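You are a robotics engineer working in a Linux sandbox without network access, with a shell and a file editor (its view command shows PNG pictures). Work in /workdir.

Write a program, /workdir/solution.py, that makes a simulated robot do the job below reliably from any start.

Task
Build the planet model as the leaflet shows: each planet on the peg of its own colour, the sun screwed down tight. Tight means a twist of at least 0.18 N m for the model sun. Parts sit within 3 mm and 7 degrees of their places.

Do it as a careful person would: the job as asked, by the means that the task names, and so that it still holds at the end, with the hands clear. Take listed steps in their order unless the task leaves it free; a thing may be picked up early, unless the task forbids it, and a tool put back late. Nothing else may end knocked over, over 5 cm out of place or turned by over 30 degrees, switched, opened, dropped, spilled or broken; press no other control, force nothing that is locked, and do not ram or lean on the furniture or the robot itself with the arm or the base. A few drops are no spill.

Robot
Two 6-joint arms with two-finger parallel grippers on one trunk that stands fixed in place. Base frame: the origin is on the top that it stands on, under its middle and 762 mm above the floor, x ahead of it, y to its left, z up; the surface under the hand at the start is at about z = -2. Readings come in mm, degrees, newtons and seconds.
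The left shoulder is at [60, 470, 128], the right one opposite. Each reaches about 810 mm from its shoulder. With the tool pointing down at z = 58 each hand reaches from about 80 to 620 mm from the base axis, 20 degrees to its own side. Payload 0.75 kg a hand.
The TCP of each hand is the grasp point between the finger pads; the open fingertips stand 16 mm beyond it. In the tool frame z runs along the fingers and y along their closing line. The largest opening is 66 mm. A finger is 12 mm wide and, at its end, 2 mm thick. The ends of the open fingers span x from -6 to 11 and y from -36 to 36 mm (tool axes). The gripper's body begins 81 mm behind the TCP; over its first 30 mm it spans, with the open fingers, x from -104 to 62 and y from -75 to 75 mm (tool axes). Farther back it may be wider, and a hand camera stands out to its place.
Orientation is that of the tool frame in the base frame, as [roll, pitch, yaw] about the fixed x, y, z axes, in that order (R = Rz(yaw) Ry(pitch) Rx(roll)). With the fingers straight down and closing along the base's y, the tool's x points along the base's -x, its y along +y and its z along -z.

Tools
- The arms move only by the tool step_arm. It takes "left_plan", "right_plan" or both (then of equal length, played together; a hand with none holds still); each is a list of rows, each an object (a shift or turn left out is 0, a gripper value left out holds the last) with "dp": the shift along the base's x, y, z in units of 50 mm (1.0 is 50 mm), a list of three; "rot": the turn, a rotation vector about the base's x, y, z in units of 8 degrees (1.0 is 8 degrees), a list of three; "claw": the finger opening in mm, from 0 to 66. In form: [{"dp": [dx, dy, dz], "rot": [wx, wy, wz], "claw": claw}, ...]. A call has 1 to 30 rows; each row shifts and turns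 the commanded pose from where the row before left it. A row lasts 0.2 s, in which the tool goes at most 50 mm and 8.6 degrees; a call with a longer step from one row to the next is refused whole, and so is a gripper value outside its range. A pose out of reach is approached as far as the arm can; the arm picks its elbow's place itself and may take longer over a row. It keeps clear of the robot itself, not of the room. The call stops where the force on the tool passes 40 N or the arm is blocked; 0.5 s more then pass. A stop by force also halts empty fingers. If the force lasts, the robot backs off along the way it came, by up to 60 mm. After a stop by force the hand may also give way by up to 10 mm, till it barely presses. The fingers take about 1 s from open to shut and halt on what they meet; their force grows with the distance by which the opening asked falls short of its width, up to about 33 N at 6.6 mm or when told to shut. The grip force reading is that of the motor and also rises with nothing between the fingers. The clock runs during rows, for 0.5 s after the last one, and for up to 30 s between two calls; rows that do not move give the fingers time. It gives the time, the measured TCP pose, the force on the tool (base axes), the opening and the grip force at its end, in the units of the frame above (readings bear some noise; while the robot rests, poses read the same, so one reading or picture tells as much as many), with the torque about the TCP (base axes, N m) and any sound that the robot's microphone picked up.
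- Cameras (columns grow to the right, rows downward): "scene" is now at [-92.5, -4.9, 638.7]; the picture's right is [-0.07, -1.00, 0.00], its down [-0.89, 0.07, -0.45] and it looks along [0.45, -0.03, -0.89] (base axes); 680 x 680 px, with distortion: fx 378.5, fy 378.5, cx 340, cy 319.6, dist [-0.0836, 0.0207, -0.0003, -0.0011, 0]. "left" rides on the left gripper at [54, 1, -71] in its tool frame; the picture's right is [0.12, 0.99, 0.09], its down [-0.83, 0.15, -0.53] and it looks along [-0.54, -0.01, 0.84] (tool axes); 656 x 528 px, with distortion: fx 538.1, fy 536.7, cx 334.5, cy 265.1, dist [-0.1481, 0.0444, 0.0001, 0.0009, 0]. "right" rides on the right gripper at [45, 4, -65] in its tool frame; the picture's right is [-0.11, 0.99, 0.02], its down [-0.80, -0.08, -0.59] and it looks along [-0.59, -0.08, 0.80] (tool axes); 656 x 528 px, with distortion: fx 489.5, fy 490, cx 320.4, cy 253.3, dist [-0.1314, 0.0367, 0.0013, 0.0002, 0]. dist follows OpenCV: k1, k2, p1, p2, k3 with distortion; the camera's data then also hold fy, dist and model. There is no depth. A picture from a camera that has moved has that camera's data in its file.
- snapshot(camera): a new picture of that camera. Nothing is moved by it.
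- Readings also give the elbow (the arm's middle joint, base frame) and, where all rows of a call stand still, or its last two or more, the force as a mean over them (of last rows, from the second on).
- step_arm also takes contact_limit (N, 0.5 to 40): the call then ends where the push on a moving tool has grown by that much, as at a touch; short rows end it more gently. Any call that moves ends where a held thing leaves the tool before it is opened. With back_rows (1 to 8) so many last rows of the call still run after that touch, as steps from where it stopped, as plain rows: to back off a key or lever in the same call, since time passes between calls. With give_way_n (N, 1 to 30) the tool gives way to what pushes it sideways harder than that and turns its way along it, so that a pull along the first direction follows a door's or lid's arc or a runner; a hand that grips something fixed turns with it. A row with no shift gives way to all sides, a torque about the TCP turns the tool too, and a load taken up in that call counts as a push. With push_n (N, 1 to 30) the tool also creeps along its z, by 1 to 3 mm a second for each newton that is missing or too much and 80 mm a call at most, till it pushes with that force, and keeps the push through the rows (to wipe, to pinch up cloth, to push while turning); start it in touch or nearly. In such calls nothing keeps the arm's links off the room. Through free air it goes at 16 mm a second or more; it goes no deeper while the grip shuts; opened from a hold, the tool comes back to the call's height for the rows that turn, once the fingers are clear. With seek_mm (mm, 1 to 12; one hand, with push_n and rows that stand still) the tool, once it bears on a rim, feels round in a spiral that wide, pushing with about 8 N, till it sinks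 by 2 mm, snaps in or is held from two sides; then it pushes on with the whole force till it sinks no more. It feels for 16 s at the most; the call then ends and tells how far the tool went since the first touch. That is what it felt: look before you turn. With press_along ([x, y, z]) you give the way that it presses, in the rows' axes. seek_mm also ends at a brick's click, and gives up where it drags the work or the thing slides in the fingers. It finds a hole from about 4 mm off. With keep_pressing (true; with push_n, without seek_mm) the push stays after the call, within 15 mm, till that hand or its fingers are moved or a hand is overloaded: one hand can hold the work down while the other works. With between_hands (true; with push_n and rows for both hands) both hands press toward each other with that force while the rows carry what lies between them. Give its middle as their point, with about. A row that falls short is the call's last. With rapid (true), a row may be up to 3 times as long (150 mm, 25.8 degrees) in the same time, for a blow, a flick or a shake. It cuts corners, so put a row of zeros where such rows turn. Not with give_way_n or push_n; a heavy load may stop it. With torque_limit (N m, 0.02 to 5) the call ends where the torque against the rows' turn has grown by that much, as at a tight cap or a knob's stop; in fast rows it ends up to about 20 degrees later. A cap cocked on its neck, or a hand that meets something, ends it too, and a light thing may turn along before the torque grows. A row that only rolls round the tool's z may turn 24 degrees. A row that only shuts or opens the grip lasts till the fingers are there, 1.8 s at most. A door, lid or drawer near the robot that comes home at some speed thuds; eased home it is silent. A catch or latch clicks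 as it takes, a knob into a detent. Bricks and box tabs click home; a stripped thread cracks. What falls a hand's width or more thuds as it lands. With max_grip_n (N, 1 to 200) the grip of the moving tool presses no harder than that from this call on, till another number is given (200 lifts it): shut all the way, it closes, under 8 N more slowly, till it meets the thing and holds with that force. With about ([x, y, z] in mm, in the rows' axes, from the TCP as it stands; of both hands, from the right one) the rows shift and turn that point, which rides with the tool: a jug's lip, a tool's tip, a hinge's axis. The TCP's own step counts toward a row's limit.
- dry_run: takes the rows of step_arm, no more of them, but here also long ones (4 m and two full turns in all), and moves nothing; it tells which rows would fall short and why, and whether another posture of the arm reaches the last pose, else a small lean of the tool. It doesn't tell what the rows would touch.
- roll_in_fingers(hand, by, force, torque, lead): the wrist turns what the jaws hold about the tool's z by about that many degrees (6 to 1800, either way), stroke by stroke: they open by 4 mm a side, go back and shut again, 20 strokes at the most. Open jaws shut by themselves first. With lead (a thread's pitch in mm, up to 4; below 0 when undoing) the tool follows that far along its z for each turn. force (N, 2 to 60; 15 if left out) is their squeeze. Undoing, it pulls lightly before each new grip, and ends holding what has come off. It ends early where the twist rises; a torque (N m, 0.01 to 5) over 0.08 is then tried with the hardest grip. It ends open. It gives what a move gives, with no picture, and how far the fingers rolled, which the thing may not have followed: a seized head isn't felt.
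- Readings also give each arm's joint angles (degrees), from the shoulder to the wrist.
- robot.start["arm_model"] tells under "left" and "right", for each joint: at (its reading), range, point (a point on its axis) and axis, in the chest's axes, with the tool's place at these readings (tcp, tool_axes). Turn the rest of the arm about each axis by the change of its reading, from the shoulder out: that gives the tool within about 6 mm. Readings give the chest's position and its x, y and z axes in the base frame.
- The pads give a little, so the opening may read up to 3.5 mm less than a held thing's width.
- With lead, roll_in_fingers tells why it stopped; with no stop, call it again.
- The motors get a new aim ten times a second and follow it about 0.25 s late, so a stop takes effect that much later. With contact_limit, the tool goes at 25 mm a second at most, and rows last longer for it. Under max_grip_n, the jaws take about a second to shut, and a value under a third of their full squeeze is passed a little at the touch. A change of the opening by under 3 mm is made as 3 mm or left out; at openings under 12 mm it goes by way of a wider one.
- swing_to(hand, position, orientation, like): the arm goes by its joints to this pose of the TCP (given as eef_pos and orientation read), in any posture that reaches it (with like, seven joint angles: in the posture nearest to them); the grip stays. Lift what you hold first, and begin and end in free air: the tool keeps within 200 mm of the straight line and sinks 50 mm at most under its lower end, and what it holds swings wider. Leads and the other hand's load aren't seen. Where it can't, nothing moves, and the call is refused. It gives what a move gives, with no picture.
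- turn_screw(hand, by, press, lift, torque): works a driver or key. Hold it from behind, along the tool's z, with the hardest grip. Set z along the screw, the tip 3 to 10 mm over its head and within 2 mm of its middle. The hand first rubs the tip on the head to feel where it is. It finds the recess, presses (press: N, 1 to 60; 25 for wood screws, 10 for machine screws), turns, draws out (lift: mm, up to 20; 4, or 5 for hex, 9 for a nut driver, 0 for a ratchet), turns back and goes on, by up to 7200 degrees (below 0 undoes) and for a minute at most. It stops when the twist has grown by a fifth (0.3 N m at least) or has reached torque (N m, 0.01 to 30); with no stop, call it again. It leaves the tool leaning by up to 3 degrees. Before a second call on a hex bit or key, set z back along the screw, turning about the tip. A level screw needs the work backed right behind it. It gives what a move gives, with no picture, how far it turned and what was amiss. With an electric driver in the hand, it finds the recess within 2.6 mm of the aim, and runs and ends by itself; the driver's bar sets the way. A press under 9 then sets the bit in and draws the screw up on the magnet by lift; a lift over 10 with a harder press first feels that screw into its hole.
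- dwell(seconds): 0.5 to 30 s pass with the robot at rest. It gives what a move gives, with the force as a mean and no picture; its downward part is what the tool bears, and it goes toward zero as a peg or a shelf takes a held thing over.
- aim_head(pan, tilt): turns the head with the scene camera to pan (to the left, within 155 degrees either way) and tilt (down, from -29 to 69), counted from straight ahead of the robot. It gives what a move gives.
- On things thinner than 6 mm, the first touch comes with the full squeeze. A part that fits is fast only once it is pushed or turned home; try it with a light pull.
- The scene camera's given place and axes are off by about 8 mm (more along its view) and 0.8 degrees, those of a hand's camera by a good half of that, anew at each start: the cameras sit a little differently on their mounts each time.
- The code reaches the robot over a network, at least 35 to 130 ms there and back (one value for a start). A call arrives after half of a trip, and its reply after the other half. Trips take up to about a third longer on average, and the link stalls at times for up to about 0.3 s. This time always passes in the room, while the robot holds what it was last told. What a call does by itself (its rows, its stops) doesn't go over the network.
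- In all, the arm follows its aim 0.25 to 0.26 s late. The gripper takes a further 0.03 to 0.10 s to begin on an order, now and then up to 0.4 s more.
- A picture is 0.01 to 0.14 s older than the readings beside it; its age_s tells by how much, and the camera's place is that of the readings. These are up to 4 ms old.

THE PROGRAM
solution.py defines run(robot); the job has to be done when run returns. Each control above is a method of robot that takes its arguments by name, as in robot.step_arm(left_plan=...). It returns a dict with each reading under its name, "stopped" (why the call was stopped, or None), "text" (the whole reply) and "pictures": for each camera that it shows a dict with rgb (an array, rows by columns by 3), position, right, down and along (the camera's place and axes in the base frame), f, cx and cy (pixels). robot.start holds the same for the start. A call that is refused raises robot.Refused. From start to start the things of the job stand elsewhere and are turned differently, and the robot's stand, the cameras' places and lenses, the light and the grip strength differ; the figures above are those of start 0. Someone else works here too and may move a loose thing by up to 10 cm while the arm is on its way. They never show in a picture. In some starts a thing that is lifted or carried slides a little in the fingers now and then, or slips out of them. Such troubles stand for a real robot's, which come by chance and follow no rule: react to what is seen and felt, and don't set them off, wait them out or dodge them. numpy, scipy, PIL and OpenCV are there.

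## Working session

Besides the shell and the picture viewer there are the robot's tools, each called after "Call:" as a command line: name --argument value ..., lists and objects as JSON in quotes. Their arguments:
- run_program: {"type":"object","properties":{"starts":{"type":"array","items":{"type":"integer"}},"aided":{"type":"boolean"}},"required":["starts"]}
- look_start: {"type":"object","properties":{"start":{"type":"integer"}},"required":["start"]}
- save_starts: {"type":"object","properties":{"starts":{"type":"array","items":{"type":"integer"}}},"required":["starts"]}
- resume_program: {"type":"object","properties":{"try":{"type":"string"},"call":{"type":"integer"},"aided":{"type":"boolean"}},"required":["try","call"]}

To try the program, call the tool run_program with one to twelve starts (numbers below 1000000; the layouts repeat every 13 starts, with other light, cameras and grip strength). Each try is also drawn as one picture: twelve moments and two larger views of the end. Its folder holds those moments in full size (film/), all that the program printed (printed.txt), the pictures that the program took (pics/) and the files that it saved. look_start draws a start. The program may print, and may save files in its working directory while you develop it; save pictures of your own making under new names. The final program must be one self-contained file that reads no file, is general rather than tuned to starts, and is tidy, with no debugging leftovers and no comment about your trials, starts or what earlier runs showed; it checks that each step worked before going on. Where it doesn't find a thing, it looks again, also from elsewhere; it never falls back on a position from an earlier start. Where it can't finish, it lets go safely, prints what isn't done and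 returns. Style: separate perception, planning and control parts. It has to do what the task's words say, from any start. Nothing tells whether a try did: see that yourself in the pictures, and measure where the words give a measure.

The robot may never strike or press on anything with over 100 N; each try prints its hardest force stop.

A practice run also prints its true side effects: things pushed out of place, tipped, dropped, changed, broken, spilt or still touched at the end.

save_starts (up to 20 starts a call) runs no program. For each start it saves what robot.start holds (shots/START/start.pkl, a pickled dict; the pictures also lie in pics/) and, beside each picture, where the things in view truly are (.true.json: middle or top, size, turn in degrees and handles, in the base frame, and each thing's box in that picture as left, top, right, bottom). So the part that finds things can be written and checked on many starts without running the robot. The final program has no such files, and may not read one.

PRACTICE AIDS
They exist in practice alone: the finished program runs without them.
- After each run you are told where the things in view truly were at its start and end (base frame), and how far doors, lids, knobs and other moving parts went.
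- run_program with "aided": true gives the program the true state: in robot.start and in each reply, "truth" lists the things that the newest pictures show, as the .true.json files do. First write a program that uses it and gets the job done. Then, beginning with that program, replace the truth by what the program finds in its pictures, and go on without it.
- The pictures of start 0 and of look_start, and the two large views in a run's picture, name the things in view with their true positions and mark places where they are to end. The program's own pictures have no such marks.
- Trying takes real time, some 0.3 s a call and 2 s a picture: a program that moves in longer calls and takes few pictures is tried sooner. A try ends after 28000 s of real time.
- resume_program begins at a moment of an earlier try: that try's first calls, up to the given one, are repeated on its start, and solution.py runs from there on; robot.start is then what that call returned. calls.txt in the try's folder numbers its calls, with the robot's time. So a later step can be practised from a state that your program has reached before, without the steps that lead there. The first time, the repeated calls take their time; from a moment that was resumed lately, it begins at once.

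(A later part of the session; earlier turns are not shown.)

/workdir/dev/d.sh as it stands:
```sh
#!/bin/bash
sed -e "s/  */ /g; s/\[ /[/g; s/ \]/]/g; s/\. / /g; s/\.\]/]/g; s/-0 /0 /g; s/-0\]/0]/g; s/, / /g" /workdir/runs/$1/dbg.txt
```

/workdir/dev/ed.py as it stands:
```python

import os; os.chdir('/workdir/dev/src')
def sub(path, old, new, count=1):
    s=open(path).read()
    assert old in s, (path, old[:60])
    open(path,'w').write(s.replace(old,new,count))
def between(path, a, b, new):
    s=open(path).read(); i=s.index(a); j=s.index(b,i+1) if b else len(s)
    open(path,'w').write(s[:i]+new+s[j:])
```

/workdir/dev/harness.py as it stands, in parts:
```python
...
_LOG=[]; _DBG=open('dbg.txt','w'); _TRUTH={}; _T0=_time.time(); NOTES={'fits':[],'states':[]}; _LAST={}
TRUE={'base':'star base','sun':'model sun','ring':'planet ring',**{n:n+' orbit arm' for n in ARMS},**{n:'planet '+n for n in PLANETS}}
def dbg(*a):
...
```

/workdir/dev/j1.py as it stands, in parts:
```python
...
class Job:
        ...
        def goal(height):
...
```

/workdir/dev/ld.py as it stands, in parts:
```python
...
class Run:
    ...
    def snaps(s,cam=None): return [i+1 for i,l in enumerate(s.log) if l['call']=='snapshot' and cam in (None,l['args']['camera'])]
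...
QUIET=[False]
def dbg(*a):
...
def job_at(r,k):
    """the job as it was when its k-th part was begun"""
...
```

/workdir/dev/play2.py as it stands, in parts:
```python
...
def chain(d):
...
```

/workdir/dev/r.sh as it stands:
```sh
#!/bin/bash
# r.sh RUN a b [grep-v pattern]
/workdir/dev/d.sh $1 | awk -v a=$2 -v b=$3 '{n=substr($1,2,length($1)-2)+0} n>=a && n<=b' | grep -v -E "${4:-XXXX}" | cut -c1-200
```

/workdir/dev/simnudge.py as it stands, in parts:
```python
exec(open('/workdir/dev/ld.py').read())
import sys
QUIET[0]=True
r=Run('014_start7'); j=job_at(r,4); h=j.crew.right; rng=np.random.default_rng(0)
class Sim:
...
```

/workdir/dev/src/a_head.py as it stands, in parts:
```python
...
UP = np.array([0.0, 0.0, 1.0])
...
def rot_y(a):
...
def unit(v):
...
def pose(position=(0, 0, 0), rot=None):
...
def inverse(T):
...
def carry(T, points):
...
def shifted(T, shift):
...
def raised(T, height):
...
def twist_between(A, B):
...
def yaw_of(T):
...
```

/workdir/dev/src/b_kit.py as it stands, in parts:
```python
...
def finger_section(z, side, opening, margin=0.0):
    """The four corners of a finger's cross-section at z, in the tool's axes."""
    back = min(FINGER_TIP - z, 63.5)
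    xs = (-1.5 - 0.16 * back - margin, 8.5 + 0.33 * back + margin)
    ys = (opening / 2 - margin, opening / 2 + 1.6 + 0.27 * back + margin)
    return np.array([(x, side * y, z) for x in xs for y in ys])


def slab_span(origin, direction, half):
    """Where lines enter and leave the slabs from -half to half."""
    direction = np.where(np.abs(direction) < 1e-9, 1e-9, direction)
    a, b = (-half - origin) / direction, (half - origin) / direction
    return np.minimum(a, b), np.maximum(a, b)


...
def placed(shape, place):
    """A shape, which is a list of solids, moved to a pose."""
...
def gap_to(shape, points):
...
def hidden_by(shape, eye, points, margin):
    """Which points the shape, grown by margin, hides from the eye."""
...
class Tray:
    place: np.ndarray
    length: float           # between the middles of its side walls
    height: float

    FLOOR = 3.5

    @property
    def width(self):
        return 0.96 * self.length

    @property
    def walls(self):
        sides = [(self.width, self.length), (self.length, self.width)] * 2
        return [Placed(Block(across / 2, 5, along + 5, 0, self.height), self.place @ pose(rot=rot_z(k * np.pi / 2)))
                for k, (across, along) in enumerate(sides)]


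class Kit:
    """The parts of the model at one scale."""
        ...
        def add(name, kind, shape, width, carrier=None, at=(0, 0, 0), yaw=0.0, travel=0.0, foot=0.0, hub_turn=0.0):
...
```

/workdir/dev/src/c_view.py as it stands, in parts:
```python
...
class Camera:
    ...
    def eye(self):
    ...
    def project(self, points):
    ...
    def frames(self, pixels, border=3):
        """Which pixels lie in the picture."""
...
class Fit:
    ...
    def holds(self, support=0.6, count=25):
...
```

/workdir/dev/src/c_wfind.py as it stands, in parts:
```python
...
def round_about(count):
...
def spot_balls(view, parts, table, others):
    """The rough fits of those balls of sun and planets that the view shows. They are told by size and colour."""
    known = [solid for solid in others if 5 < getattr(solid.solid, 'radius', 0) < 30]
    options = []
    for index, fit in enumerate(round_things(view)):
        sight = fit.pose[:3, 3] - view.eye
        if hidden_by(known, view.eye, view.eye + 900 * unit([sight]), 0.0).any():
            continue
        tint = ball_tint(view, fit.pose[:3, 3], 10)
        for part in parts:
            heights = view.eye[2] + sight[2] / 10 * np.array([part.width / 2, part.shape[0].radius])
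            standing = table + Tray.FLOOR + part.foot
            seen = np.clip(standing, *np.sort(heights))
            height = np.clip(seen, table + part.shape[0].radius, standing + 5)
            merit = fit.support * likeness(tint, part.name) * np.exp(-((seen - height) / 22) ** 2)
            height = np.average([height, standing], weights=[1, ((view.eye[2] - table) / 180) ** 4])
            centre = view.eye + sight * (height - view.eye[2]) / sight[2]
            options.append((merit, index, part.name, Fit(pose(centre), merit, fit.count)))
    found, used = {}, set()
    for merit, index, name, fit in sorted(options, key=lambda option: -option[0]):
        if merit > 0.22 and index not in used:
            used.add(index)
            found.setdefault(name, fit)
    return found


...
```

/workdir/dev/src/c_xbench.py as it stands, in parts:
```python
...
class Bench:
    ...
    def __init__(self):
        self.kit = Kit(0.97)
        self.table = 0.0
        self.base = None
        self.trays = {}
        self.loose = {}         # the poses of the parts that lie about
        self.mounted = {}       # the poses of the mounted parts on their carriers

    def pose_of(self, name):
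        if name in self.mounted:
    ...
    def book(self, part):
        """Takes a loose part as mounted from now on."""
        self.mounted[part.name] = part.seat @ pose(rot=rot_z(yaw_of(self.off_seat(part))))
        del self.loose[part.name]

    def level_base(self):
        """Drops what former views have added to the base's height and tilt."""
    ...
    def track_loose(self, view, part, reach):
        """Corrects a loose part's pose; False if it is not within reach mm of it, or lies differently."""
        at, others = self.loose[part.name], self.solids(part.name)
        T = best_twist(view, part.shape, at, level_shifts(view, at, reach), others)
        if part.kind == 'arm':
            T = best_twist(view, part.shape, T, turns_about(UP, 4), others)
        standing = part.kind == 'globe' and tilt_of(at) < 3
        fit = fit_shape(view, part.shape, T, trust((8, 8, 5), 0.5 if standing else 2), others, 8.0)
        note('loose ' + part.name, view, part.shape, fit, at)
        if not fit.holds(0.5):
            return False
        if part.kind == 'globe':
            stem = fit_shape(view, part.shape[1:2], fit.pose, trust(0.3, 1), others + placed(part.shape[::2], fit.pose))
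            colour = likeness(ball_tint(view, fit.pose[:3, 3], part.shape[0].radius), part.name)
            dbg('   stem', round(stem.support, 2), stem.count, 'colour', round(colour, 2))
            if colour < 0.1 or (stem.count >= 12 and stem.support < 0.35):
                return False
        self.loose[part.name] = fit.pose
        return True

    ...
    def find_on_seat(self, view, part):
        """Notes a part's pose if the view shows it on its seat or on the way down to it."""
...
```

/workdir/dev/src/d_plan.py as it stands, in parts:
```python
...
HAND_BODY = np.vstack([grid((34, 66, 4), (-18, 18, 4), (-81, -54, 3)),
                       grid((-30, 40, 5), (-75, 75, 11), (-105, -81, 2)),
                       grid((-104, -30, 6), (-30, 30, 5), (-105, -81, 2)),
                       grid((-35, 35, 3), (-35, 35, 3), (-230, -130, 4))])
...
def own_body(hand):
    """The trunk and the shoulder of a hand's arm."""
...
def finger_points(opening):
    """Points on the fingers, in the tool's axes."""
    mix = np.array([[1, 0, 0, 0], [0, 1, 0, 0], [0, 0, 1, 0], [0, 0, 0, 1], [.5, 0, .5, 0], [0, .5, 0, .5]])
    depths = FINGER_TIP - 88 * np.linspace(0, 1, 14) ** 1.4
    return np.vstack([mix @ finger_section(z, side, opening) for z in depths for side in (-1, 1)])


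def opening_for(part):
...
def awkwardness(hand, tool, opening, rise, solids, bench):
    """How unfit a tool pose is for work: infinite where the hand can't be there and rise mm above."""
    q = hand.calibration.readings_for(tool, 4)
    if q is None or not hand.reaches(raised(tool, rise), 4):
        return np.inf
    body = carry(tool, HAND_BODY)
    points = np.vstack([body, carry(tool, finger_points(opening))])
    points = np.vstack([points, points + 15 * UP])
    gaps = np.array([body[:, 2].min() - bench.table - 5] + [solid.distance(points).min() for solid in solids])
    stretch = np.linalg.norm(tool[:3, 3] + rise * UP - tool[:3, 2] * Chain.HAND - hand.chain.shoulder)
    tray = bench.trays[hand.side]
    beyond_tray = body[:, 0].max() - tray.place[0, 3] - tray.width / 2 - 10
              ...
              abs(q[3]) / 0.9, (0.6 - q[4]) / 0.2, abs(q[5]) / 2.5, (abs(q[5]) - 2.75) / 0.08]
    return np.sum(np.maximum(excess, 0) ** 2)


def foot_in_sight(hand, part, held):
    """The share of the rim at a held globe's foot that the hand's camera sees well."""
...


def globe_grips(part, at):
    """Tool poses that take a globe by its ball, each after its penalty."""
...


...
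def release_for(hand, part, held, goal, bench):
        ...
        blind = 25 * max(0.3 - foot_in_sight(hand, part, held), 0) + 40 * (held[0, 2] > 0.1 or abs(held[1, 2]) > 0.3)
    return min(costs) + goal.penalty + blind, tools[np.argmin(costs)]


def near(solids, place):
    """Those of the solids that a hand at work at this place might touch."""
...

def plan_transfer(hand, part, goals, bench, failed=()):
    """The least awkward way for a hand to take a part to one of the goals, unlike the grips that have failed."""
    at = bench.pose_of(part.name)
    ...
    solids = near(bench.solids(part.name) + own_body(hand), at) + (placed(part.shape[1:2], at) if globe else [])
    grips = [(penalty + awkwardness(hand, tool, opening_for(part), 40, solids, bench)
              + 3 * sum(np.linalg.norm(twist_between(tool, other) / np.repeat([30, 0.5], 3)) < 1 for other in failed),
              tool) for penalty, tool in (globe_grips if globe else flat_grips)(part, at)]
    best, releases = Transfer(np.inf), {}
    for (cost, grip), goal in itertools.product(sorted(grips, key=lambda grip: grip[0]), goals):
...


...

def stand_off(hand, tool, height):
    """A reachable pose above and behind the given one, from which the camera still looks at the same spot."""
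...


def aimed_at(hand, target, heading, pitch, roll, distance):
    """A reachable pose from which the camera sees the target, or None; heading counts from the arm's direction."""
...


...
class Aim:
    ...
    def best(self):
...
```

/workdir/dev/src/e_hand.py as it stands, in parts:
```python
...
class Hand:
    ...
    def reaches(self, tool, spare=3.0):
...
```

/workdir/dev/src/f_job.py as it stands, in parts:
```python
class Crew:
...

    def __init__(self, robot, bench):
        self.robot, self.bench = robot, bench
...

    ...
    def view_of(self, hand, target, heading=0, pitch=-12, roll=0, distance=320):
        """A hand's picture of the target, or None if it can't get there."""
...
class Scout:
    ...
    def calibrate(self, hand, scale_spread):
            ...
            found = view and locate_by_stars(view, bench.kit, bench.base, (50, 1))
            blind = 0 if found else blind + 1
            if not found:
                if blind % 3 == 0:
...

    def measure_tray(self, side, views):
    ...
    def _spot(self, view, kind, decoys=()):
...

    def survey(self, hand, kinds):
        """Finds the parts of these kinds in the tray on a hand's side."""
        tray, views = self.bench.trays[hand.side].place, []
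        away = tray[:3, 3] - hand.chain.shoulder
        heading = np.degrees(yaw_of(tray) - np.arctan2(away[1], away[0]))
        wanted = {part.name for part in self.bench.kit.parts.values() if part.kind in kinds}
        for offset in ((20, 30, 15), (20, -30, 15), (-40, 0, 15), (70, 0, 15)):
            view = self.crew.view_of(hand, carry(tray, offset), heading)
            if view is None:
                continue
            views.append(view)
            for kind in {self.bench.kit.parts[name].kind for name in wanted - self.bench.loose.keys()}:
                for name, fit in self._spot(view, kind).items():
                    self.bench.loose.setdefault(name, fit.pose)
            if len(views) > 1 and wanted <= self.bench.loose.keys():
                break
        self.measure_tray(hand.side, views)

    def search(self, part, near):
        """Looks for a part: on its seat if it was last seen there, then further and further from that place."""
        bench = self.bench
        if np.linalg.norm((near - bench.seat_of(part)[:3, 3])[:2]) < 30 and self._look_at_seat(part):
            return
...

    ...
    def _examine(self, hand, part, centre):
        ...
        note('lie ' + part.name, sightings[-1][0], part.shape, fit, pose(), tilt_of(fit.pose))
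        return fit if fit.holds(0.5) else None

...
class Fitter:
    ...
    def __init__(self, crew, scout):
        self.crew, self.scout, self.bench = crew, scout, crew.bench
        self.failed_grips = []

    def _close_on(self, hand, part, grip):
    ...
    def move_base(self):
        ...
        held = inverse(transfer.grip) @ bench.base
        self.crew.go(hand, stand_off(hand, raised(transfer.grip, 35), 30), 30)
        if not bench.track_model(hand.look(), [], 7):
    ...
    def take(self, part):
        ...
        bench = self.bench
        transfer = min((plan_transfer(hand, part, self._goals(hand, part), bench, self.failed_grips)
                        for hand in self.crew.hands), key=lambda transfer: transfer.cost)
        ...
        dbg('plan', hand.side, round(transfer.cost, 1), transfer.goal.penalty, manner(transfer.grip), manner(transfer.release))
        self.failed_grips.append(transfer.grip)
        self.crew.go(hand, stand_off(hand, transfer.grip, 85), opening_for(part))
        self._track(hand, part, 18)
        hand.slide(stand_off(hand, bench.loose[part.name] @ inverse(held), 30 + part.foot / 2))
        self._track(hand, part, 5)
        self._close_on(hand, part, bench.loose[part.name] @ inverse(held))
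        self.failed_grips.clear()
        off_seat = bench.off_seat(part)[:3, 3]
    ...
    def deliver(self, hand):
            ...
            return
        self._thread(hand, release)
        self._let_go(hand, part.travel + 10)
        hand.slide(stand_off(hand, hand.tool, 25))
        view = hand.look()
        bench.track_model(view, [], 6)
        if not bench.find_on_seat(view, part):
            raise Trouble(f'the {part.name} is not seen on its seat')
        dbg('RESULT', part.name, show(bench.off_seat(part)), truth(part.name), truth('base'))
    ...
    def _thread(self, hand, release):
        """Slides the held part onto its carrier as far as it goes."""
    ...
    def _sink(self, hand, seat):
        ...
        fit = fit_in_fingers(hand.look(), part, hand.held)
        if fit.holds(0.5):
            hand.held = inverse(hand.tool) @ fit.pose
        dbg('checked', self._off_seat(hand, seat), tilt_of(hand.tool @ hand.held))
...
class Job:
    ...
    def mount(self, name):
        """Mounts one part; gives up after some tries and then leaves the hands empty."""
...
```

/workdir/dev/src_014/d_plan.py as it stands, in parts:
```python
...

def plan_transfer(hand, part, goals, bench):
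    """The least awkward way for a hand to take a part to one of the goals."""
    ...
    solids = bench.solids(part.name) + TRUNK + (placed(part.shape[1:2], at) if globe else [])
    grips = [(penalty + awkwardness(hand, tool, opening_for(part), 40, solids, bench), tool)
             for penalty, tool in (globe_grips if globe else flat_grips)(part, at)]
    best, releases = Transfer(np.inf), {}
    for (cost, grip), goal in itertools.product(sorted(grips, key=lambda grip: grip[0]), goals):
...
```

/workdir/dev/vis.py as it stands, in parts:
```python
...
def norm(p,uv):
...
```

```bash
cd /workdir; cat > /tmp/e.py <<'EOF'
exec(open('/workdir/dev/ed.py').read())
between('b_kit.py','    xs = (-1.5','def slab_span','''    inner, outer = opening / 2 - margin, opening / 2 + 1.6 + 0.27 * back + margin
    front = 8.5 + 0.33 * back + margin
    corners = (-1.5 - 0.16 * back - margin, inner), (-1.5 - 0.46 * back - margin, outer), (front, inner), (front, outer)
    return np.array([(x, side * y, z) for x, y in corners])


''')
sub('d_plan.py','''mix = np.array([[1, 0, 0, 0], [0, 1, 0, 0], [0, 0, 1, 0], [0, 0, 0, 1], [.5, 0, .5, 0], [0, .5, 0, .5]])''','''mix = np.vstack([np.eye(4), [.5, 0, .5, 0], [0, .5, 0, .5], [.5, .5, 0, 0]])''')
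EOF
python /tmp/e.py; dev/r.sh 019_start1 353 454 " lower | model |bring" ; python dev/fits.py 019_start1 355c 357c 390c 407c 409c 448
```

```text
[353] ===== mercury t 784.6 real 1110 cpu 214
[353] plan right 17.3 0.0 h-30p44 h19p44
[355] fit loose mercury [-1.9 -1.1 -0.3 0 0 0] 0.56 27
[355] stem 0.0 0 colour 0.84
[357] fit loose mercury [4.4 -2.9 -2.5 0 0 0] 0.39 108
[357] TROUBLE the mercury is not as it was
[365] fit spot mercury [301.3 -454.9 21.7 0 0 0] 0.72 100
[365] fit spot neptune [523.9 -68.4 25.9 0 0 0] 0.23 76
[367] fit spot mercury [303 -456.3 24.3 0 0 0] 0.8 100
[369] fit spot mercury [303.2 -456.4 24.3 0 0 0] 0.71 100
[369] fit spot venus [312 -394.6 24 0 0 0] 0.34 100
[369] fit lie mercury [302.8 -456 24.8 -0.7 -1 0] 0.74 130 1.22
[369] found mercury [302.8 -456 24.8] yaw -0.0 tilt [-1 0.7] <mercury [304 -469 16] y134 t0>
[369] plan right 0.7 0.0 h-30p6 h4p5
[371] fit loose mercury [-2.1 1.1 3.8 0 -0.3 0] 0.75 133
[371] stem 0.62 29 colour 1.0
[373] fit loose mercury [0.6 -0.5 -1 0 -0.1 0] 0.77 138
[373] stem 0.79 34 colour 1.0
[377] gripped 15.8 17.43
[379] fit held mercury [2.1 -0.5 -3.1 4.1 -0.9 -0.4] 0.74 90 2
[379] deliver 0.3 0.0 h20p6
[381] fit held mercury [-1.2 -0.3 2 -0.6 -0.3 0.1] 0.65 92 2
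[381] fit carrier [0.1 -0.1 0 -0.3 -0.1 -0.1] 0.75 127
[383] fit held mercury [0.4 0.2 -0.7 -0.2 0 0.1] 0.66 91 2
[383] fit carrier [0.3 0 0.2 -0.1 -0.1 0] 0.9 111
[385] hover [-0.1 0.03 12.22] aim [0 0 0]
[389] lowered [0.38 0.39 -0.51] of 12.11 True
[390] fit held mercury [8.5 1.5 -9.1 10 -28.1 2] 0.54 61 10
[390] checked [18.12 4.29 -7.15] 29.77
[391] TROUBLE the mercury has swung between the fingers
[396] deliver 14.0 14.0 h76p-24
[407] plan right 0.8 0.0 h60p6 h4p7
[409] fit loose mercury [-4.2 3 1.9 0 0 0] 0.53 135
[409] stem 0.07 30 colour 0.98
[409] TROUBLE the mercury is not as it was
[415] fit spot mercury [90.9 -204.3 22 0 0 0] 0.63 100
[417] fit spot mercury [86.8 -200.5 17.8 0 0 0] 0.59 100
[421] fit spot mercury [91.4 -199.7 19 0 0 0] 0.65 100
[421] fit lie mercury [91.4 -197.8 9 -70.8 -61.2 -78.6] 0.84 129 84.54
[421] found mercury [91.4 -197.8 9] yaw -99.5 tilt [8.8 56.4] <mercury [100 -208 5] y-173 t83>
[421] plan right 3.6 0.0 h81p-38 h19p47
[423] fit loose mercury [0.2 0.5 -1.4 0.5 0 -0.4] 0.9 119
[423] stem 0.9 42 colour 0.99
[425] fit loose mercury [0.2 0.2 0.5 0.8 -0.2 0.3] 0.91 125
[425] stem 0.92 48 colour 0.98
[429] gripped 15.7 17.43
[431] fit held mercury [-0.8 -0.3 -0.2 0.2 0.6 1.4] 0.91 87 1
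[431] deliver 2.2 0.0 h19p46
[433] fit held mercury [-0.2 0 0.1 -0.1 0 0] 0.84 90 1
[433] fit carrier [0 -0.1 0 0.1 -0.2 0] 0.66 120
[435] fit held mercury [-0.1 0.1 0 -0.7 -0.3 0.4] 0.85 89 1
[435] fit carrier [0.1 0.1 0 0.1 -0.3 0] 0.61 123
[437] hover [0.07 -0.25 11.69] aim [0 0 0]
[442] lowered [0.27 0 0.08] of 12.11 True
[443] fit held mercury [0.3 0.1 -0.1 -0.2 -0.1 0.1] 0.8 87 1
[443] checked [0.6 -0.04 -0.04] 1.62
[448] fit on seat mercury [-0.2 0.7 0.1 0 0 0] 0.71 21
[448] TROUBLE the mercury is not seen on its seat
[454] fit on seat mercury [-0.5 0 0.6 -2.8 3 0] 0.69 130
[454] ===== venus t 1008.0 real 1419 cpu 274
[454] plan right 0.7 0.0 h-0p6 h4p6Traceback (most recent call last):
  File "/workdir/dev/fits.py", line 5, in <module>
    i=int(a.rstrip('cr')); v=r.view(i); pts=[f[2] for f in r.notes['fits'] if f[0]==i and not a.endswith('r')]
                             ~~~~~~^^^
  File "<string>", line 12, in view
  File "<string>", line 10, in pic
IndexError: list index out of range
```

View /tmp/a.png

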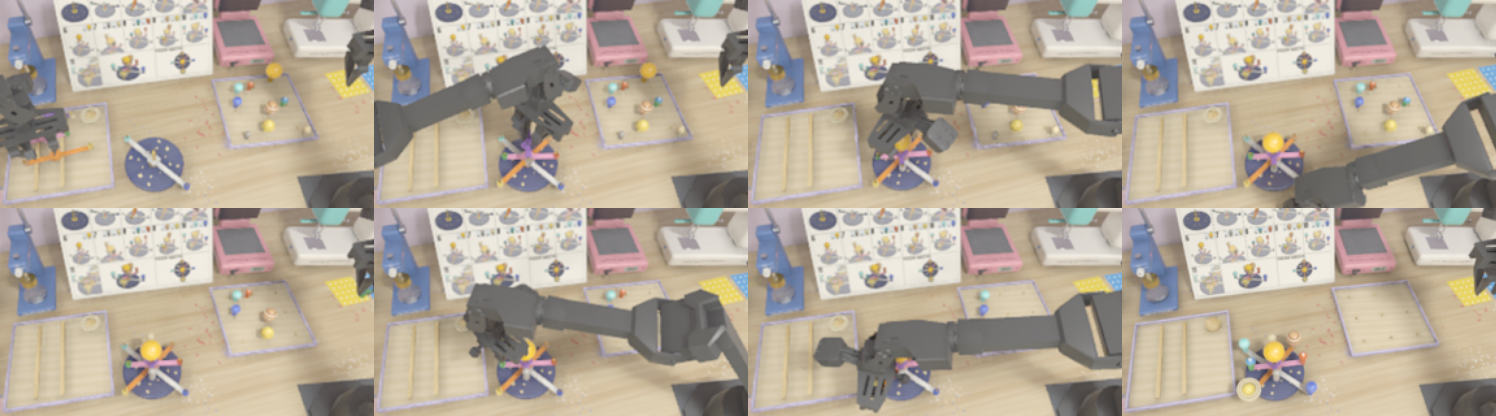

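```bash
cd /workdir; python dev/fits.py 019_start1 355 357c 383c 390c 409c 448;  dev/r.sh 019_start1 25 45 " lower | model |bring" | grep -E "spot|tray"; dev/r.sh 019_start3 313 353 " lower | model |bring"
```

```text
[35] fit spot neptune [280.7 -338 26.9 0 0 0] 0.93 100
[35] fit spot saturn [223.3 -382.4 30 0 0 0] 0.92 100
[35] fit spot uranus [363.2 -294.9 28.1 0 0 0] 0.91 100
[35] fit spot mars [217.7 -470.2 23.8 0 0 0] 0.84 100
[35] fit spot sun [361.3 -463.4 48.8 0 0 0] 0.71 100
[35] fit spot earth [366.1 -402.3 24.8 0 0 0] 0.64 100
[35] fit spot venus [201.6 -324.4 23.9 0 0 0] 0.42 100
[37] fit spot saturn [293 -378.8 30.5 0 0 0] 0.68 68
[37] fit spot mercury [464 -362 23 0 0 0] 0.25 100
[39] fit spot jupiter [292.3 -379.6 32.8 0 0 0] 0.76 100
[39] tray right [299 -397 0.7] yaw 4.0 tilt [0 0] 237.0 was [304 -418 0.7] yaw 2.0 tilt [0 0]
[313] ===== mercury t 569.7 real 860 cpu 62
[313] plan right 0.7 0.0 h-0p6 h-1p6
[315] fit loose mercury [-0.1 -0.7 -0.9 0.2 -0.2 0] 0.87 134
[315] stem 0.9 30 colour 0.99
[317] fit loose mercury [-0.9 -0.5 1.3 0.1 -0.3 0] 0.83 142
[317] stem 0.79 38 colour 0.96
[321] gripped 14.7 17.29
[323] fit held mercury [0.3 0.6 0 -1.4 0.5 0.3] 0.8 92 1
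[323] deliver 0.3 0.0 h-2p6
[325] fit held mercury [0.1 0.1 -0.5 -0.4 -0.7 0.2] 0.8 91 1
[325] fit carrier [0.1 0.1 -0.1 -0.2 -0.2 0] 0.74 159
[327] fit held mercury [-0.3 0.1 0.4 -0.3 -0.3 0.1] 0.74 92 2
[327] fit carrier [0.3 0 0.1 -0.2 -0.1 0] 0.87 106
[329] hover [-0.32 0 12.74] aim [0 0 0]
[334] lowered [-0.25 0.27 -2.26] of 12.01 True
[335] fit held mercury [-0.7 0 3.1 -1.1 -30.4 -0.5] 0.62 56 9
[335] checked [8.85 0.02 3.54] 31.36
[336] TROUBLE the mercury has swung between the fingers
[341] deliver 14.0 14.0 h89p-26
[350] plan right 0.7 0.0 h45p6 h-1p6
[352] fit loose mercury [-2.3 -7.2 -13 0 0 0] 0.17 135
[352] TROUBLE the mercury is not as it was
```

View /tmp/a.png

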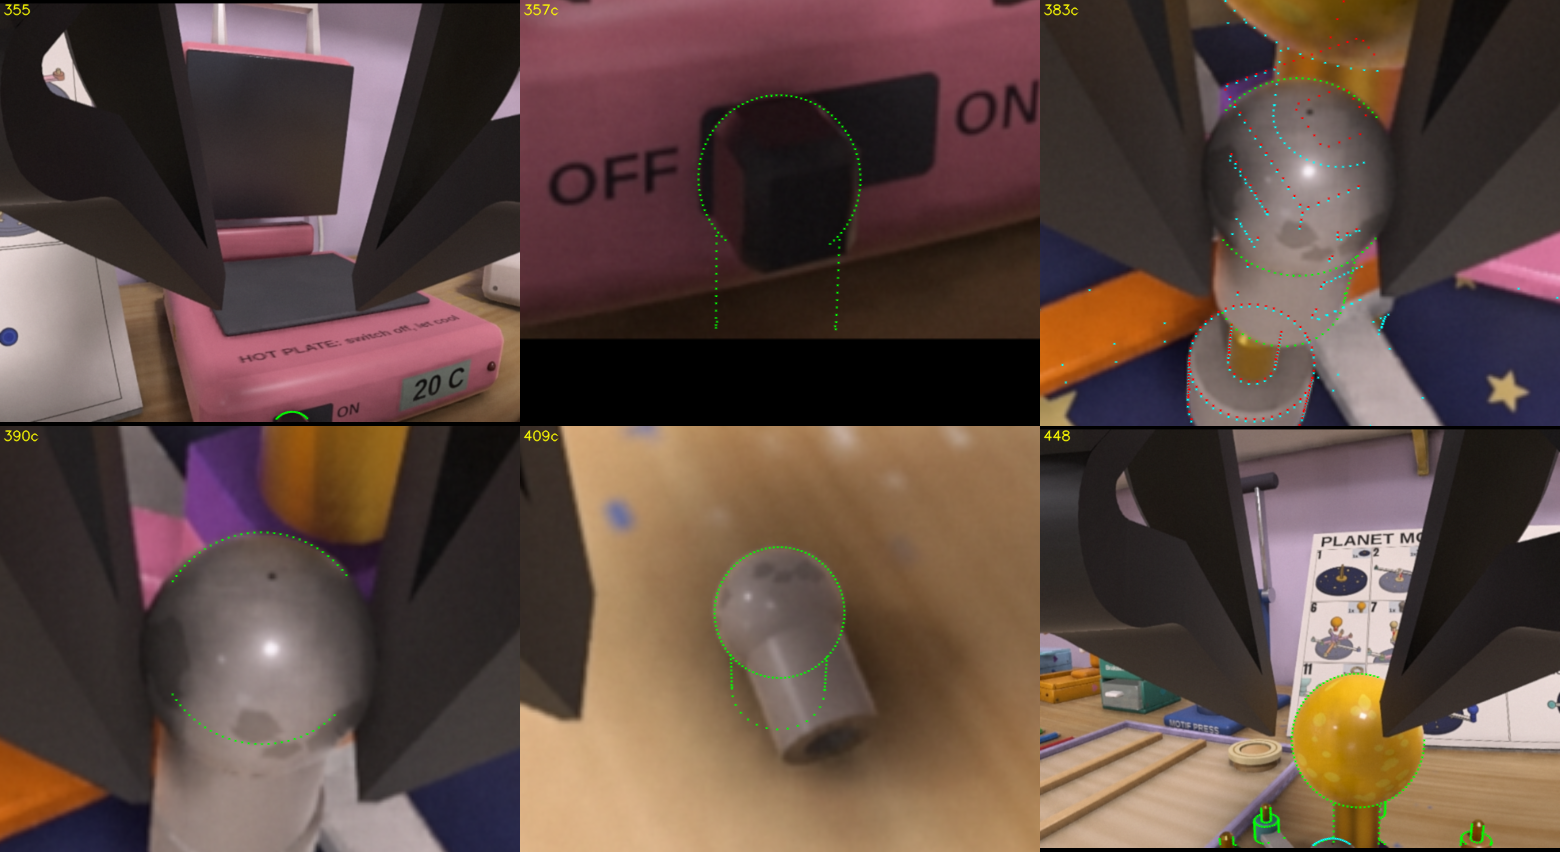

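```bash
cd /workdir; dev/r.sh 019_start3 206 222 " lower | model |bring"; dev/r.sh 019_start3 20 45 | grep -E "spot|tray"; dev/r.sh 019_start4 20 45 | grep -E "spot|tray"; dev/r.sh 019_start4 201 262 " lower |bring"; dev/r.sh 019_start2 436 456 " lower | model |bring"; python dev/fits.py 019_start4 204 206 228 ; cp /tmp/a.png /tmp/b.png; python dev/fits.py 019_start3 209; cp /tmp/a.png /tmp/c.png; python dev/fits.py 019_start2 446 446r; python - <<'EOF'
import cv2,numpy as np
a,b,c=[cv2.imread(f'/tmp/{n}.png') for n in 'abc']
cv2.imwrite('/tmp/a.png',np.vstack([b,np.hstack([c,a])]))
EOF
```

```text
[206] fit on seat purple [-0.2 -0.1 -0.3 -0.5 0.3 0.3] 0.74 211
[206] RESULT purple [-0.2 -0.1 -0.3] yaw 0.4 tilt [0.2 0.6] <purple [231 -17 66] y-2 t0> <base [226 -17 39] y-136 t0>
[206] ===== sun t 336.2 real 447 cpu 39
[206] plan right 3.9 0.0 h-0p28 h72p28
[209] fit loose sun [5.7 17.8 -1.3 -0.1 0 0] 0.12 130
[209] TROUBLE the sun is not as it was
[215] fit spot sun [339.1 -276.3 45.7 0 0 0] 0.68 100
[217] fit spot sun [336.2 -266.2 41.6 0 0 0] 0.9 100
[219] fit spot sun [341.7 -276.1 41.8 0 0 0] 0.95 100
[219] fit lie sun [341.9 -268.9 27.5 96.3 -14.9 134.3] 0.96 126 71.38
[219] found sun [341.9 -268.9 27.5] yaw 163.7 tilt [51.9 -15.9] <sun [328 -269 24] y88 t71>
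[219] plan right 2.9 0.0 h-2p-38 h87p33
[221] fit loose sun [0 -0.2 0.2 0.1 0.3 0.1] 0.98 137
[221] stem 0.97 37 colour 1.0
[35] fit spot uranus [439.9 -266.1 27.9 0 0 0] 0.99 100
[35] fit spot saturn [307.3 -315.6 29.7 0 0 0] 0.98 100
[35] fit spot sun [479.1 -376.5 48.1 0 0 0] 0.97 81
[35] fit spot neptune [390.7 -251.4 27.1 0 0 0] 0.91 100
[35] fit spot venus [289.2 -416.2 25.7 0 0 0] 0.86 100
[35] fit spot mercury [288 -257.7 23.4 0 0 0] 0.8 100
[35] fit spot mars [451.1 -304.8 23.2 0 0 0] 0.79 100
[35] fit spot jupiter [359.9 -337.6 33.2 0 0 0] 0.75 100
[37] fit spot earth [385.9 -385.9 24.9 0 0 0] 0.69 100
[37] tray right [379 -325 0.8] yaw 3.0 tilt [0 0] 234.0 was [360 -316 0.8] yaw 2.0 tilt [0 0]
[35] fit spot uranus [412.5 -341.7 29.9 0 0 0] 0.91 100
[35] fit spot venus [405.8 -388.6 27.1 0 0 0] 0.87 100
[35] fit spot neptune [357.8 -309.6 28.9 0 0 0] 0.87 100
[35] fit spot saturn [276.7 -389.2 31.7 0 0 0] 0.86 100
[35] fit spot sun [417.2 -450.5 50.6 0 0 0] 0.7 100
[35] fit spot mercury [271.8 -325.7 24.7 0 0 0] 0.66 100
[35] fit spot mars [348.4 -470.2 25 0 0 0] 0.57 100
[35] fit spot earth [264.8 -469.2 26.1 0 0 0] 0.51 100
[37] fit spot saturn [348.3 -373.7 32 0 0 0] 0.63 100
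[37] fit spot mercury [502.1 -338.4 24.9 0 0 0] 0.34 100
[39] fit spot jupiter [346.8 -375 34.3 0 0 0] 0.63 100
[39] tray right [331 -399 1.9] yaw -2.0 tilt [0 0] 240.0 was [306 -402 1.9] yaw -2.0 tilt [0 0]
[201] fit model [0 -0.3 -0.3 0.1 0 0] 0.7 479
[201] model [213.9 -63.9 1.4] yaw -136.7 tilt [0.1 -0.2] None
[201] fit on seat purple [0.1 0.1 0.3 0.3 -1.2 2.2] 0.78 211
[201] RESULT purple [0.1 0.1 0.3] yaw 2.3 tilt [-1.2 -0.4] <purple [219 -71 66] y0 t0> <base [214 -71 39] y-136 t0>
[201] ===== sun t 339.9 real 450 cpu 44
[201] plan right 2.6 0.0 h-0p22 h73p22
[204] fit loose sun [-2.8 0.9 2.9 0.2 -0.2 0] 0.97 116
[204] stem 0.93 14 colour 0.85
[206] fit loose sun [0.2 0.1 1.7 0.3 -0.1 0] 0.07 131
[206] TROUBLE the sun is not as it was
[210] fit model [-0.6 -1 0.5 0.1 -0.1 1] 0.7 1354
[210] model [213.3 -65 2.4] yaw -135.7 tilt [-0.1 -0.1] 7
[210] found model [213.3 -65 2.4] yaw -135.7 tilt [-0.1 -0.1] <base [214 -71 39] y-136 t0>
[212] fit spot sun [391.6 -435 48.6 0 0 0] 0.89 100
[214] fit spot sun [394.5 -429 44.6 0 0 0] 0.93 100
[216] fit spot sun [395.4 -440.6 44.8 0 0 0] 0.94 100
[216] fit spot mercury [503.4 -332 22 0 0 0] 0.42 100
[216] fit lie sun [398.4 -434.2 32 -25.7 -66.6 -37.7] 0.98 126 70.17
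[216] found sun [398.4 -434.2 32] yaw -43.6 tilt [-39.5 36.7] <sun [398 -452 23] y36 t70>
[216] plan right 10.1 0.0 h137p-20 h-166p50
[218] fit loose sun [0.2 -1.1 0.2 -0.1 0 -0.3] 0.96 135
[218] stem 0.95 41 colour 0.99
[220] fit loose sun [0.1 0 0.4 0 0 -0.1] 0.96 143
[220] stem 0.96 45 colour 1.0
[224] gripped 45.5 47.32
[226] fit held sun [0.5 -0.7 0.1 0 0 -0.1] 0.89 95 1
[226] deliver 8.7 0.0 h-164p50
[228] fit held sun [-0.1 0 0 0.1 -0.3 0] 0.83 94 1
[228] fit model [0 0 0 0 0 0] 0.0 0
[228] model [213.3 -65 1.9] yaw -135.7 tilt [0 0] None
[228] TROUBLE the model is not where it was
[234] fit model [0.2 0.3 0.2 0.1 -0.1 0] 0.69 1313
[234] model [213.6 -64.7 2.1] yaw -135.7 tilt [-0.1 -0.1] 6
[234] found model [213.6 -64.7 2.1] yaw -135.7 tilt [-0.1 -0.1] <base [214 -71 39] y-136 t0>
[234] deliver 8.7 0.0 h-179p51
[237] fit held sun [0.1 0 0 -0.1 -0.7 0] 0.84 94 1
[237] fit model [0 0 0 0 0 0] 0.0 0
[237] model [213.6 -64.7 1.9] yaw -135.7 tilt [0 0] None
[237] TROUBLE the model is not where it was
[242] fit model [0.1 0 0.4 0 0 0] 0.69 1310
[242] model [213.6 -64.7 2.3] yaw -135.7 tilt [0 0] 7
[242] found model [213.6 -64.7 2.3] yaw -135.7 tilt [0 0] <base [214 -71 39] y-136 t0>
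[253] plan right 0.3 0.0 h90p12 h74p12
[255] fit loose sun [-3.6 -2.3 1.2 0 -0.3 0] 0.92 120
[255] stem 0.94 16 colour 0.94
[257] fit loose sun [0.3 -0.2 0.3 0 -0.2 0] 0.93 123
[257] stem 0.95 20 colour 0.99
[261] gripped 45.3 47.32
[436] fit on seat jupiter [0.2 0.1 0 0 0 0] 0.92 100
[436] RESULT jupiter [-0.1 -0.2 0] yaw -0.0 tilt [0 0] <jupiter [275 -95 61] y61 t0> <base [225 -42 33] y-136 t0>
[436] ===== saturn t 725.7 real 1116 cpu 80
[436] plan right 1.8 0.0 h-30p17 h73p17
[438] fit loose saturn [0.7 0 -1.7 -0.2 -0.3 0] 0.87 175
[438] stem 1.0 7 colour 0.99
[440] fit loose saturn [-0.3 0 1.3 0.3 0.3 0] 0.73 192
[440] stem 1.0 14 colour 1.0
[444] gripped 33.9 35.74
[446] fit held saturn [3.6 -1.1 -2.6 3.5 5.4 -0.4] 0.39 168 10
[446] TROUBLE the saturn cannot be made out between the fingers
[451] deliver 0.2 0.0 h88p17
[454] fit held saturn [-2 -0.2 0 -0.7 -2.6 1.7] 0.72 155 2
[454] fit carrier [-0.1 0.1 -0.1 -0.1 -0.2 0] 0.83 76
[456] fit held saturn [0 0 0 0 0 0] 0.7 155 2
[456] fit carrier [0.1 0 0.1 0.2 0 0] 0.84 96
```

View /tmp/a.png

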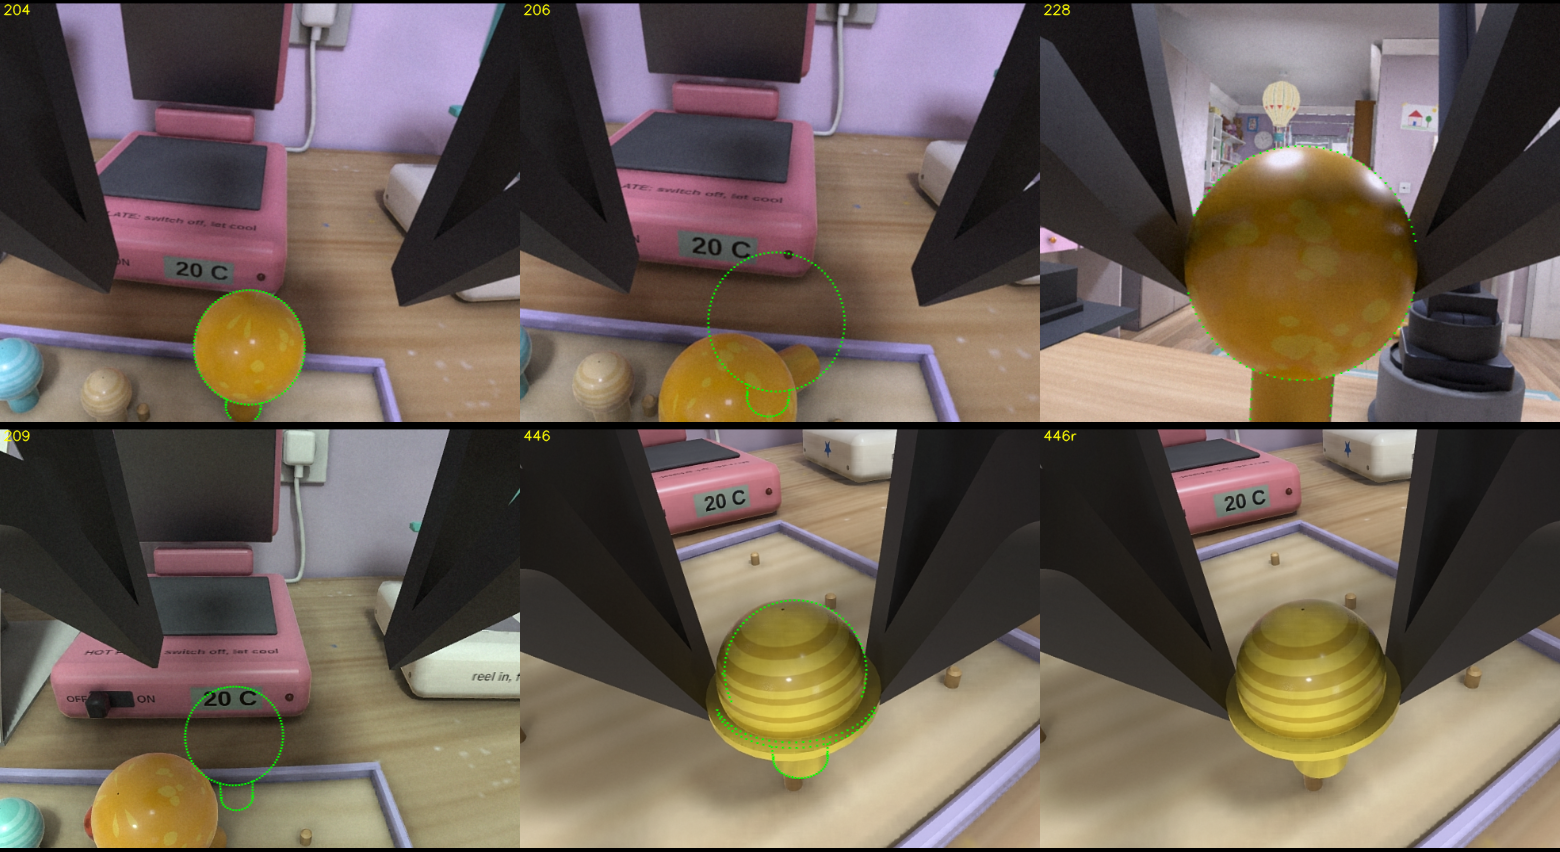

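```bash
cd /workdir; cat > /tmp/e.py <<'EOF'
exec(open('/workdir/dev/ed.py').read())
# mishaps
sub('c_xbench.py','''        self.mounted = {}       # the poses of the mounted parts on their carriers
''','''        self.mounted = {}       # the poses of the mounted parts on their carriers
        self.mishaps = []       # tool poses in which the present step has gone wrong
''')
sub('c_xbench.py','''        del self.loose[part.name]
''','''        del self.loose[part.name]
        self.mishaps.clear()
''')
sub('c_xbench.py','''        if not fit.holds(0.5):
            return False
        if part.kind == 'globe':''','''        if not fit.holds(0.5, 60):
            return False
        if part.kind == 'globe':''')
sub('d_plan.py','''    return np.sum(np.maximum(excess, 0) ** 2)


def foot_in_sight''','''    repeats = sum(np.linalg.norm(twist_between(tool, other) / np.repeat([30, 0.4], 3)) < 1 for other in bench.mishaps)
    return np.sum(np.maximum(excess, 0) ** 2) + 3 * repeats


def foot_in_sight''')
between('d_plan.py','def foot_in_sight','def globe_grips','''def blindness(hand, part, held):
    """A penalty for a way of holding a globe that keeps the hand's camera from seeing its foot and the peg below."""
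    rim = part.shape[1].radius * round_about(48)
    points = carry(held, np.c_[rim.real, rim.imag, np.full(48, -part.foot)])
    camera, solids = hand.camera(), placed(part.shape, held)
    hidden = hidden_by(solids[::2], camera.eye, points, 1.0) | hidden_by(solids[1:2], camera.eye, points, -0.1)
    framed = camera.frames(camera.project(points), 10)
    useless = framed.mean() < 0.3 or held[0, 2] > 0.1 or abs(held[1, 2]) > 0.3
    return 25 * max(0.3 - np.mean(framed & ~hidden), 0) + 40 * useless


''')
between('d_plan.py','    blind = 0\n','    return min(costs)','''    blind = blindness(hand, part, held) if part.kind == 'globe' and goal.final else 0
''')
sub('d_plan.py','def plan_transfer(hand, part, goals, bench, failed=()):','def plan_transfer(hand, part, goals, bench):')
sub('d_plan.py',', unlike the grips that have failed','')
between('d_plan.py','    grips = [(penalty + awk','    best, releases','''    grips = [(penalty + awkwardness(hand, tool, opening_for(part), 40, solids, bench), tool)
             for penalty, tool in (globe_grips if globe else flat_grips)(part, at)]
''')
between('d_plan.py','def stand_off','def aimed_at','''def stand_off(hand, tool, height, bench):
    """A free pose above and behind the given one, from which the camera still looks at the same spot."""
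    if height > 60:
        pitch = np.arctan2(-tool[2, 0], -tool[2, 2])
        upright = tool @ pose(rot=rot_y(max(pitch - np.radians(15), 0)))
        tool = upright if hand.reaches(upright) else tool
    back = tool[:3, :3] @ (hand.calibration.mount[:3, 3] - [4, 0, 14])
    aside = unit(back * [1, 1, 0]) * min(np.linalg.norm(back[:2]) / max(back[2], 1), 1.0)
    poses = [shifted(tool, height * share * (UP + slant * aside)) for share in (1, 0.7, 0.4) for slant in (1, 0.5, 0)]
    solids, local = own_body(hand) + near(bench.solids(), tool), np.vstack([HAND_BODY, finger_points(hand.opening)])
    reachable = [T for T in poses if hand.reaches(T)] or [raised(tool, 0.4 * height)]
    return max(reachable, key=lambda T: min(gap_to(solids, carry(T, local)), 5))


''')
s=open('f_job.py').read()
s=s.replace("        self.failed_grips = []\n","").replace(", bench, self.failed_grips)",", bench)")
s=s.replace("self.failed_grips.append(transfer.grip)","bench.mishaps.append(transfer.grip)").replace("self.failed_grips.clear()","bench.mishaps.pop()")
s=s.replace("stand_off(hand, raised(transfer.grip, 35), 30)","stand_off(hand, raised(transfer.grip, 35), 30, bench)").replace("stand_off(hand, transfer.grip, 85)","stand_off(hand, transfer.grip, 85, bench)").replace("30 + part.foot / 2))","30 + part.foot / 2, bench))").replace("stand_off(hand, hand.tool, 25)","stand_off(hand, hand.tool, 25, bench)")
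s=s.replace("_look_at_seat","look_at_seat")
open('f_job.py','w').write(s)
sub('f_job.py','''        self._thread(hand, release)
''','''        bench.mishaps.append(release)
        self._thread(hand, release)
''')
sub('f_job.py','''        if not bench.find_on_seat(view, part):
            raise''','''        if not (bench.find_on_seat(view, part) or self.scout.look_at_seat(part)):
            raise''')
sub('f_job.py','''        if fit.holds(0.5):
            hand.held''','''        if fit.holds(0.65, 70):
            hand.held''')
sub('f_job.py','return fit if fit.holds(0.5) else None','return fit if fit.holds(0.58) else None')
between('f_job.py','    def survey','    def search','''    def survey(self, hand, kinds):
        """Finds the tray on a hand's side and the parts of these kinds in it."""
        bench, views = self.bench, []
        place = bench.trays[hand.side].place
        away = place[:3, 3] - hand.chain.shoulder
        heading = np.degrees(yaw_of(place) - np.arctan2(away[1], away[0]))
        wanted = {part.name for part in bench.kit.parts.values() if part.kind in kinds}
        for offset in ((20, 30, 15), (20, -30, 15), (-40, 0, 15), (70, 0, 15)):
            view = self.crew.view_of(hand, carry(place, offset), heading)
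            if view is None:
                continue
            views.append(view)
            self.measure_tray(hand.side, views)
            for kind in {bench.kit.parts[name].kind for name in wanted - bench.loose.keys()}:
                for name, fit in self._spot(view, kind).items():
                    if fit.support > 0.4 and bench.trays[hand.side].holds(fit.pose[:3, 3]):
                        bench.loose.setdefault(name, fit.pose)
            if len(views) > 1 and wanted <= bench.loose.keys():
                break

''')
sub('b_kit.py','''    @property
    def walls(self):''','''    def holds(self, point):
        return np.abs(carry(inverse(self.place), point)[:2]).max() < self.length / 2 + 5

    @property
    def walls(self):''')
sub('c_wfind.py','''        if merit > 0.22 and index not in used:
            used.add(index)
            found.setdefault(name, fit)
''','''        if merit > max(0.22, 0.6 * best.setdefault(index, merit)) and index not in used and name not in found:
            used.add(index)
            found[name] = fit
''')
sub('c_wfind.py','found, used = {}, set()','found, best, used = {}, {}, set()')
EOF
python /tmp/e.py; dev/mk.sh; cat > /tmp/g.py <<'EOF'
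exec(open('/workdir/dev/ld.py').read())
QUIET[0]=True
import re
for run in ['014_start0','014_start5','014_start7','014_start11']+['019_start%d'%i for i in (1,2,3,4)]:
    r=Run(run); txt=open(r.dir+'/dbg.txt').read()
    idx=sorted({int(l[1:l.index(']')]) for l in txt.split('\n') if re.search('spot (sun|mars|saturn|jupiter|earth|venus|mercury|neptune|uranus)',l)})
    idx=[i for i in idx if i<50] or [i for i in r.snaps('right') if 34<i<42][:1]
    if run.startswith('019'): j=job_at(r,0); kit=j.bench.kit; table=j.bench.table
    else: kit=Kit(0.98); table=1.0
    T={t['name']:np.array(t['centre']) for t in r.start['truth']}
    parts=[p for p in kit.parts.values() if p.kind=='globe']
    for i in [k for k in r.snaps('right') if idx[0]<=k<=idx[0]+2]:
        t=time.time(); f=spot_balls(r.view(i),parts,table,[])
        print(run,i,' '.join(f"{n}:{fit.support:.2f}"+('' if np.linalg.norm((fit.pose[:3,3]-T['model sun' if n=='sun' else 'planet '+n])[:2])<28 else '(WRONG)') for n,fit in f.items()))
EOF
python /tmp/g.py
```

```text
014_start0 39 uranus:1.00 saturn:0.94 neptune:0.86 mercury:0.86 mars:0.76 jupiter:0.73 earth:0.65 venus:0.45
014_start0 41 saturn:0.97 uranus:0.95 sun:0.90 neptune:0.84 mercury:0.78 venus:0.76 jupiter:0.73 earth:0.69 mars:0.68
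014_start5 37 saturn:0.98 mercury:0.84 venus:0.75 uranus:0.60 neptune:0.53 earth:0.27
014_start5 39 saturn:0.99 mercury:0.85 uranus:0.72 jupiter:0.60 sun:0.60 neptune:0.52 venus:0.39 earth:0.38 mars:0.36
014_start7 37 neptune:0.97 saturn:0.97 uranus:0.95 jupiter:0.86 mars:0.85 mercury:0.66 earth:0.61 venus:0.60
014_start7 39 sun:0.99 saturn:0.98 neptune:0.94 mars:0.85 jupiter:0.81 venus:0.76 mercury:0.70 earth:0.64
014_start11 37 saturn:0.94 sun:0.94 uranus:0.87 neptune:0.86 jupiter:0.82 mars:0.75 mercury:0.62 earth:0.58 venus:0.55
014_start11 39 saturn:0.96 sun:0.90 mars:0.83 mercury:0.73 earth:0.63
019_start1 35 neptune:0.93 saturn:0.92 uranus:0.91 mars:0.84 sun:0.71 earth:0.64 venus:0.45 jupiter:0.34
019_start1 37 saturn:0.94 mars:0.83 sun:0.77 earth:0.70 jupiter:0.62 venus:0.26 mercury:0.25(WRONG)
019_start2 35 sun:0.95 saturn:0.94 neptune:0.91 uranus:0.88 mars:0.82 mercury:0.73 venus:0.71 jupiter:0.59 earth:0.50
019_start2 37 neptune:0.98 sun:0.92 saturn:0.91 mars:0.88 venus:0.66 jupiter:0.61
019_start3 35 uranus:0.99 saturn:0.98 sun:0.97 neptune:0.91 venus:0.86 mercury:0.80 mars:0.79 jupiter:0.75
019_start3 37 uranus:0.99 sun:0.97 saturn:0.95 venus:0.88 mars:0.85 jupiter:0.83 earth:0.69
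019_start4 35 uranus:0.91 venus:0.87 neptune:0.87 saturn:0.86 sun:0.70 mercury:0.66 mars:0.57 earth:0.51 jupiter:0.50
019_start4 37 uranus:0.90 sun:0.89 saturn:0.84 venus:0.82 earth:0.66 mars:0.63 jupiter:0.50 mercury:0.34(WRONG)
```

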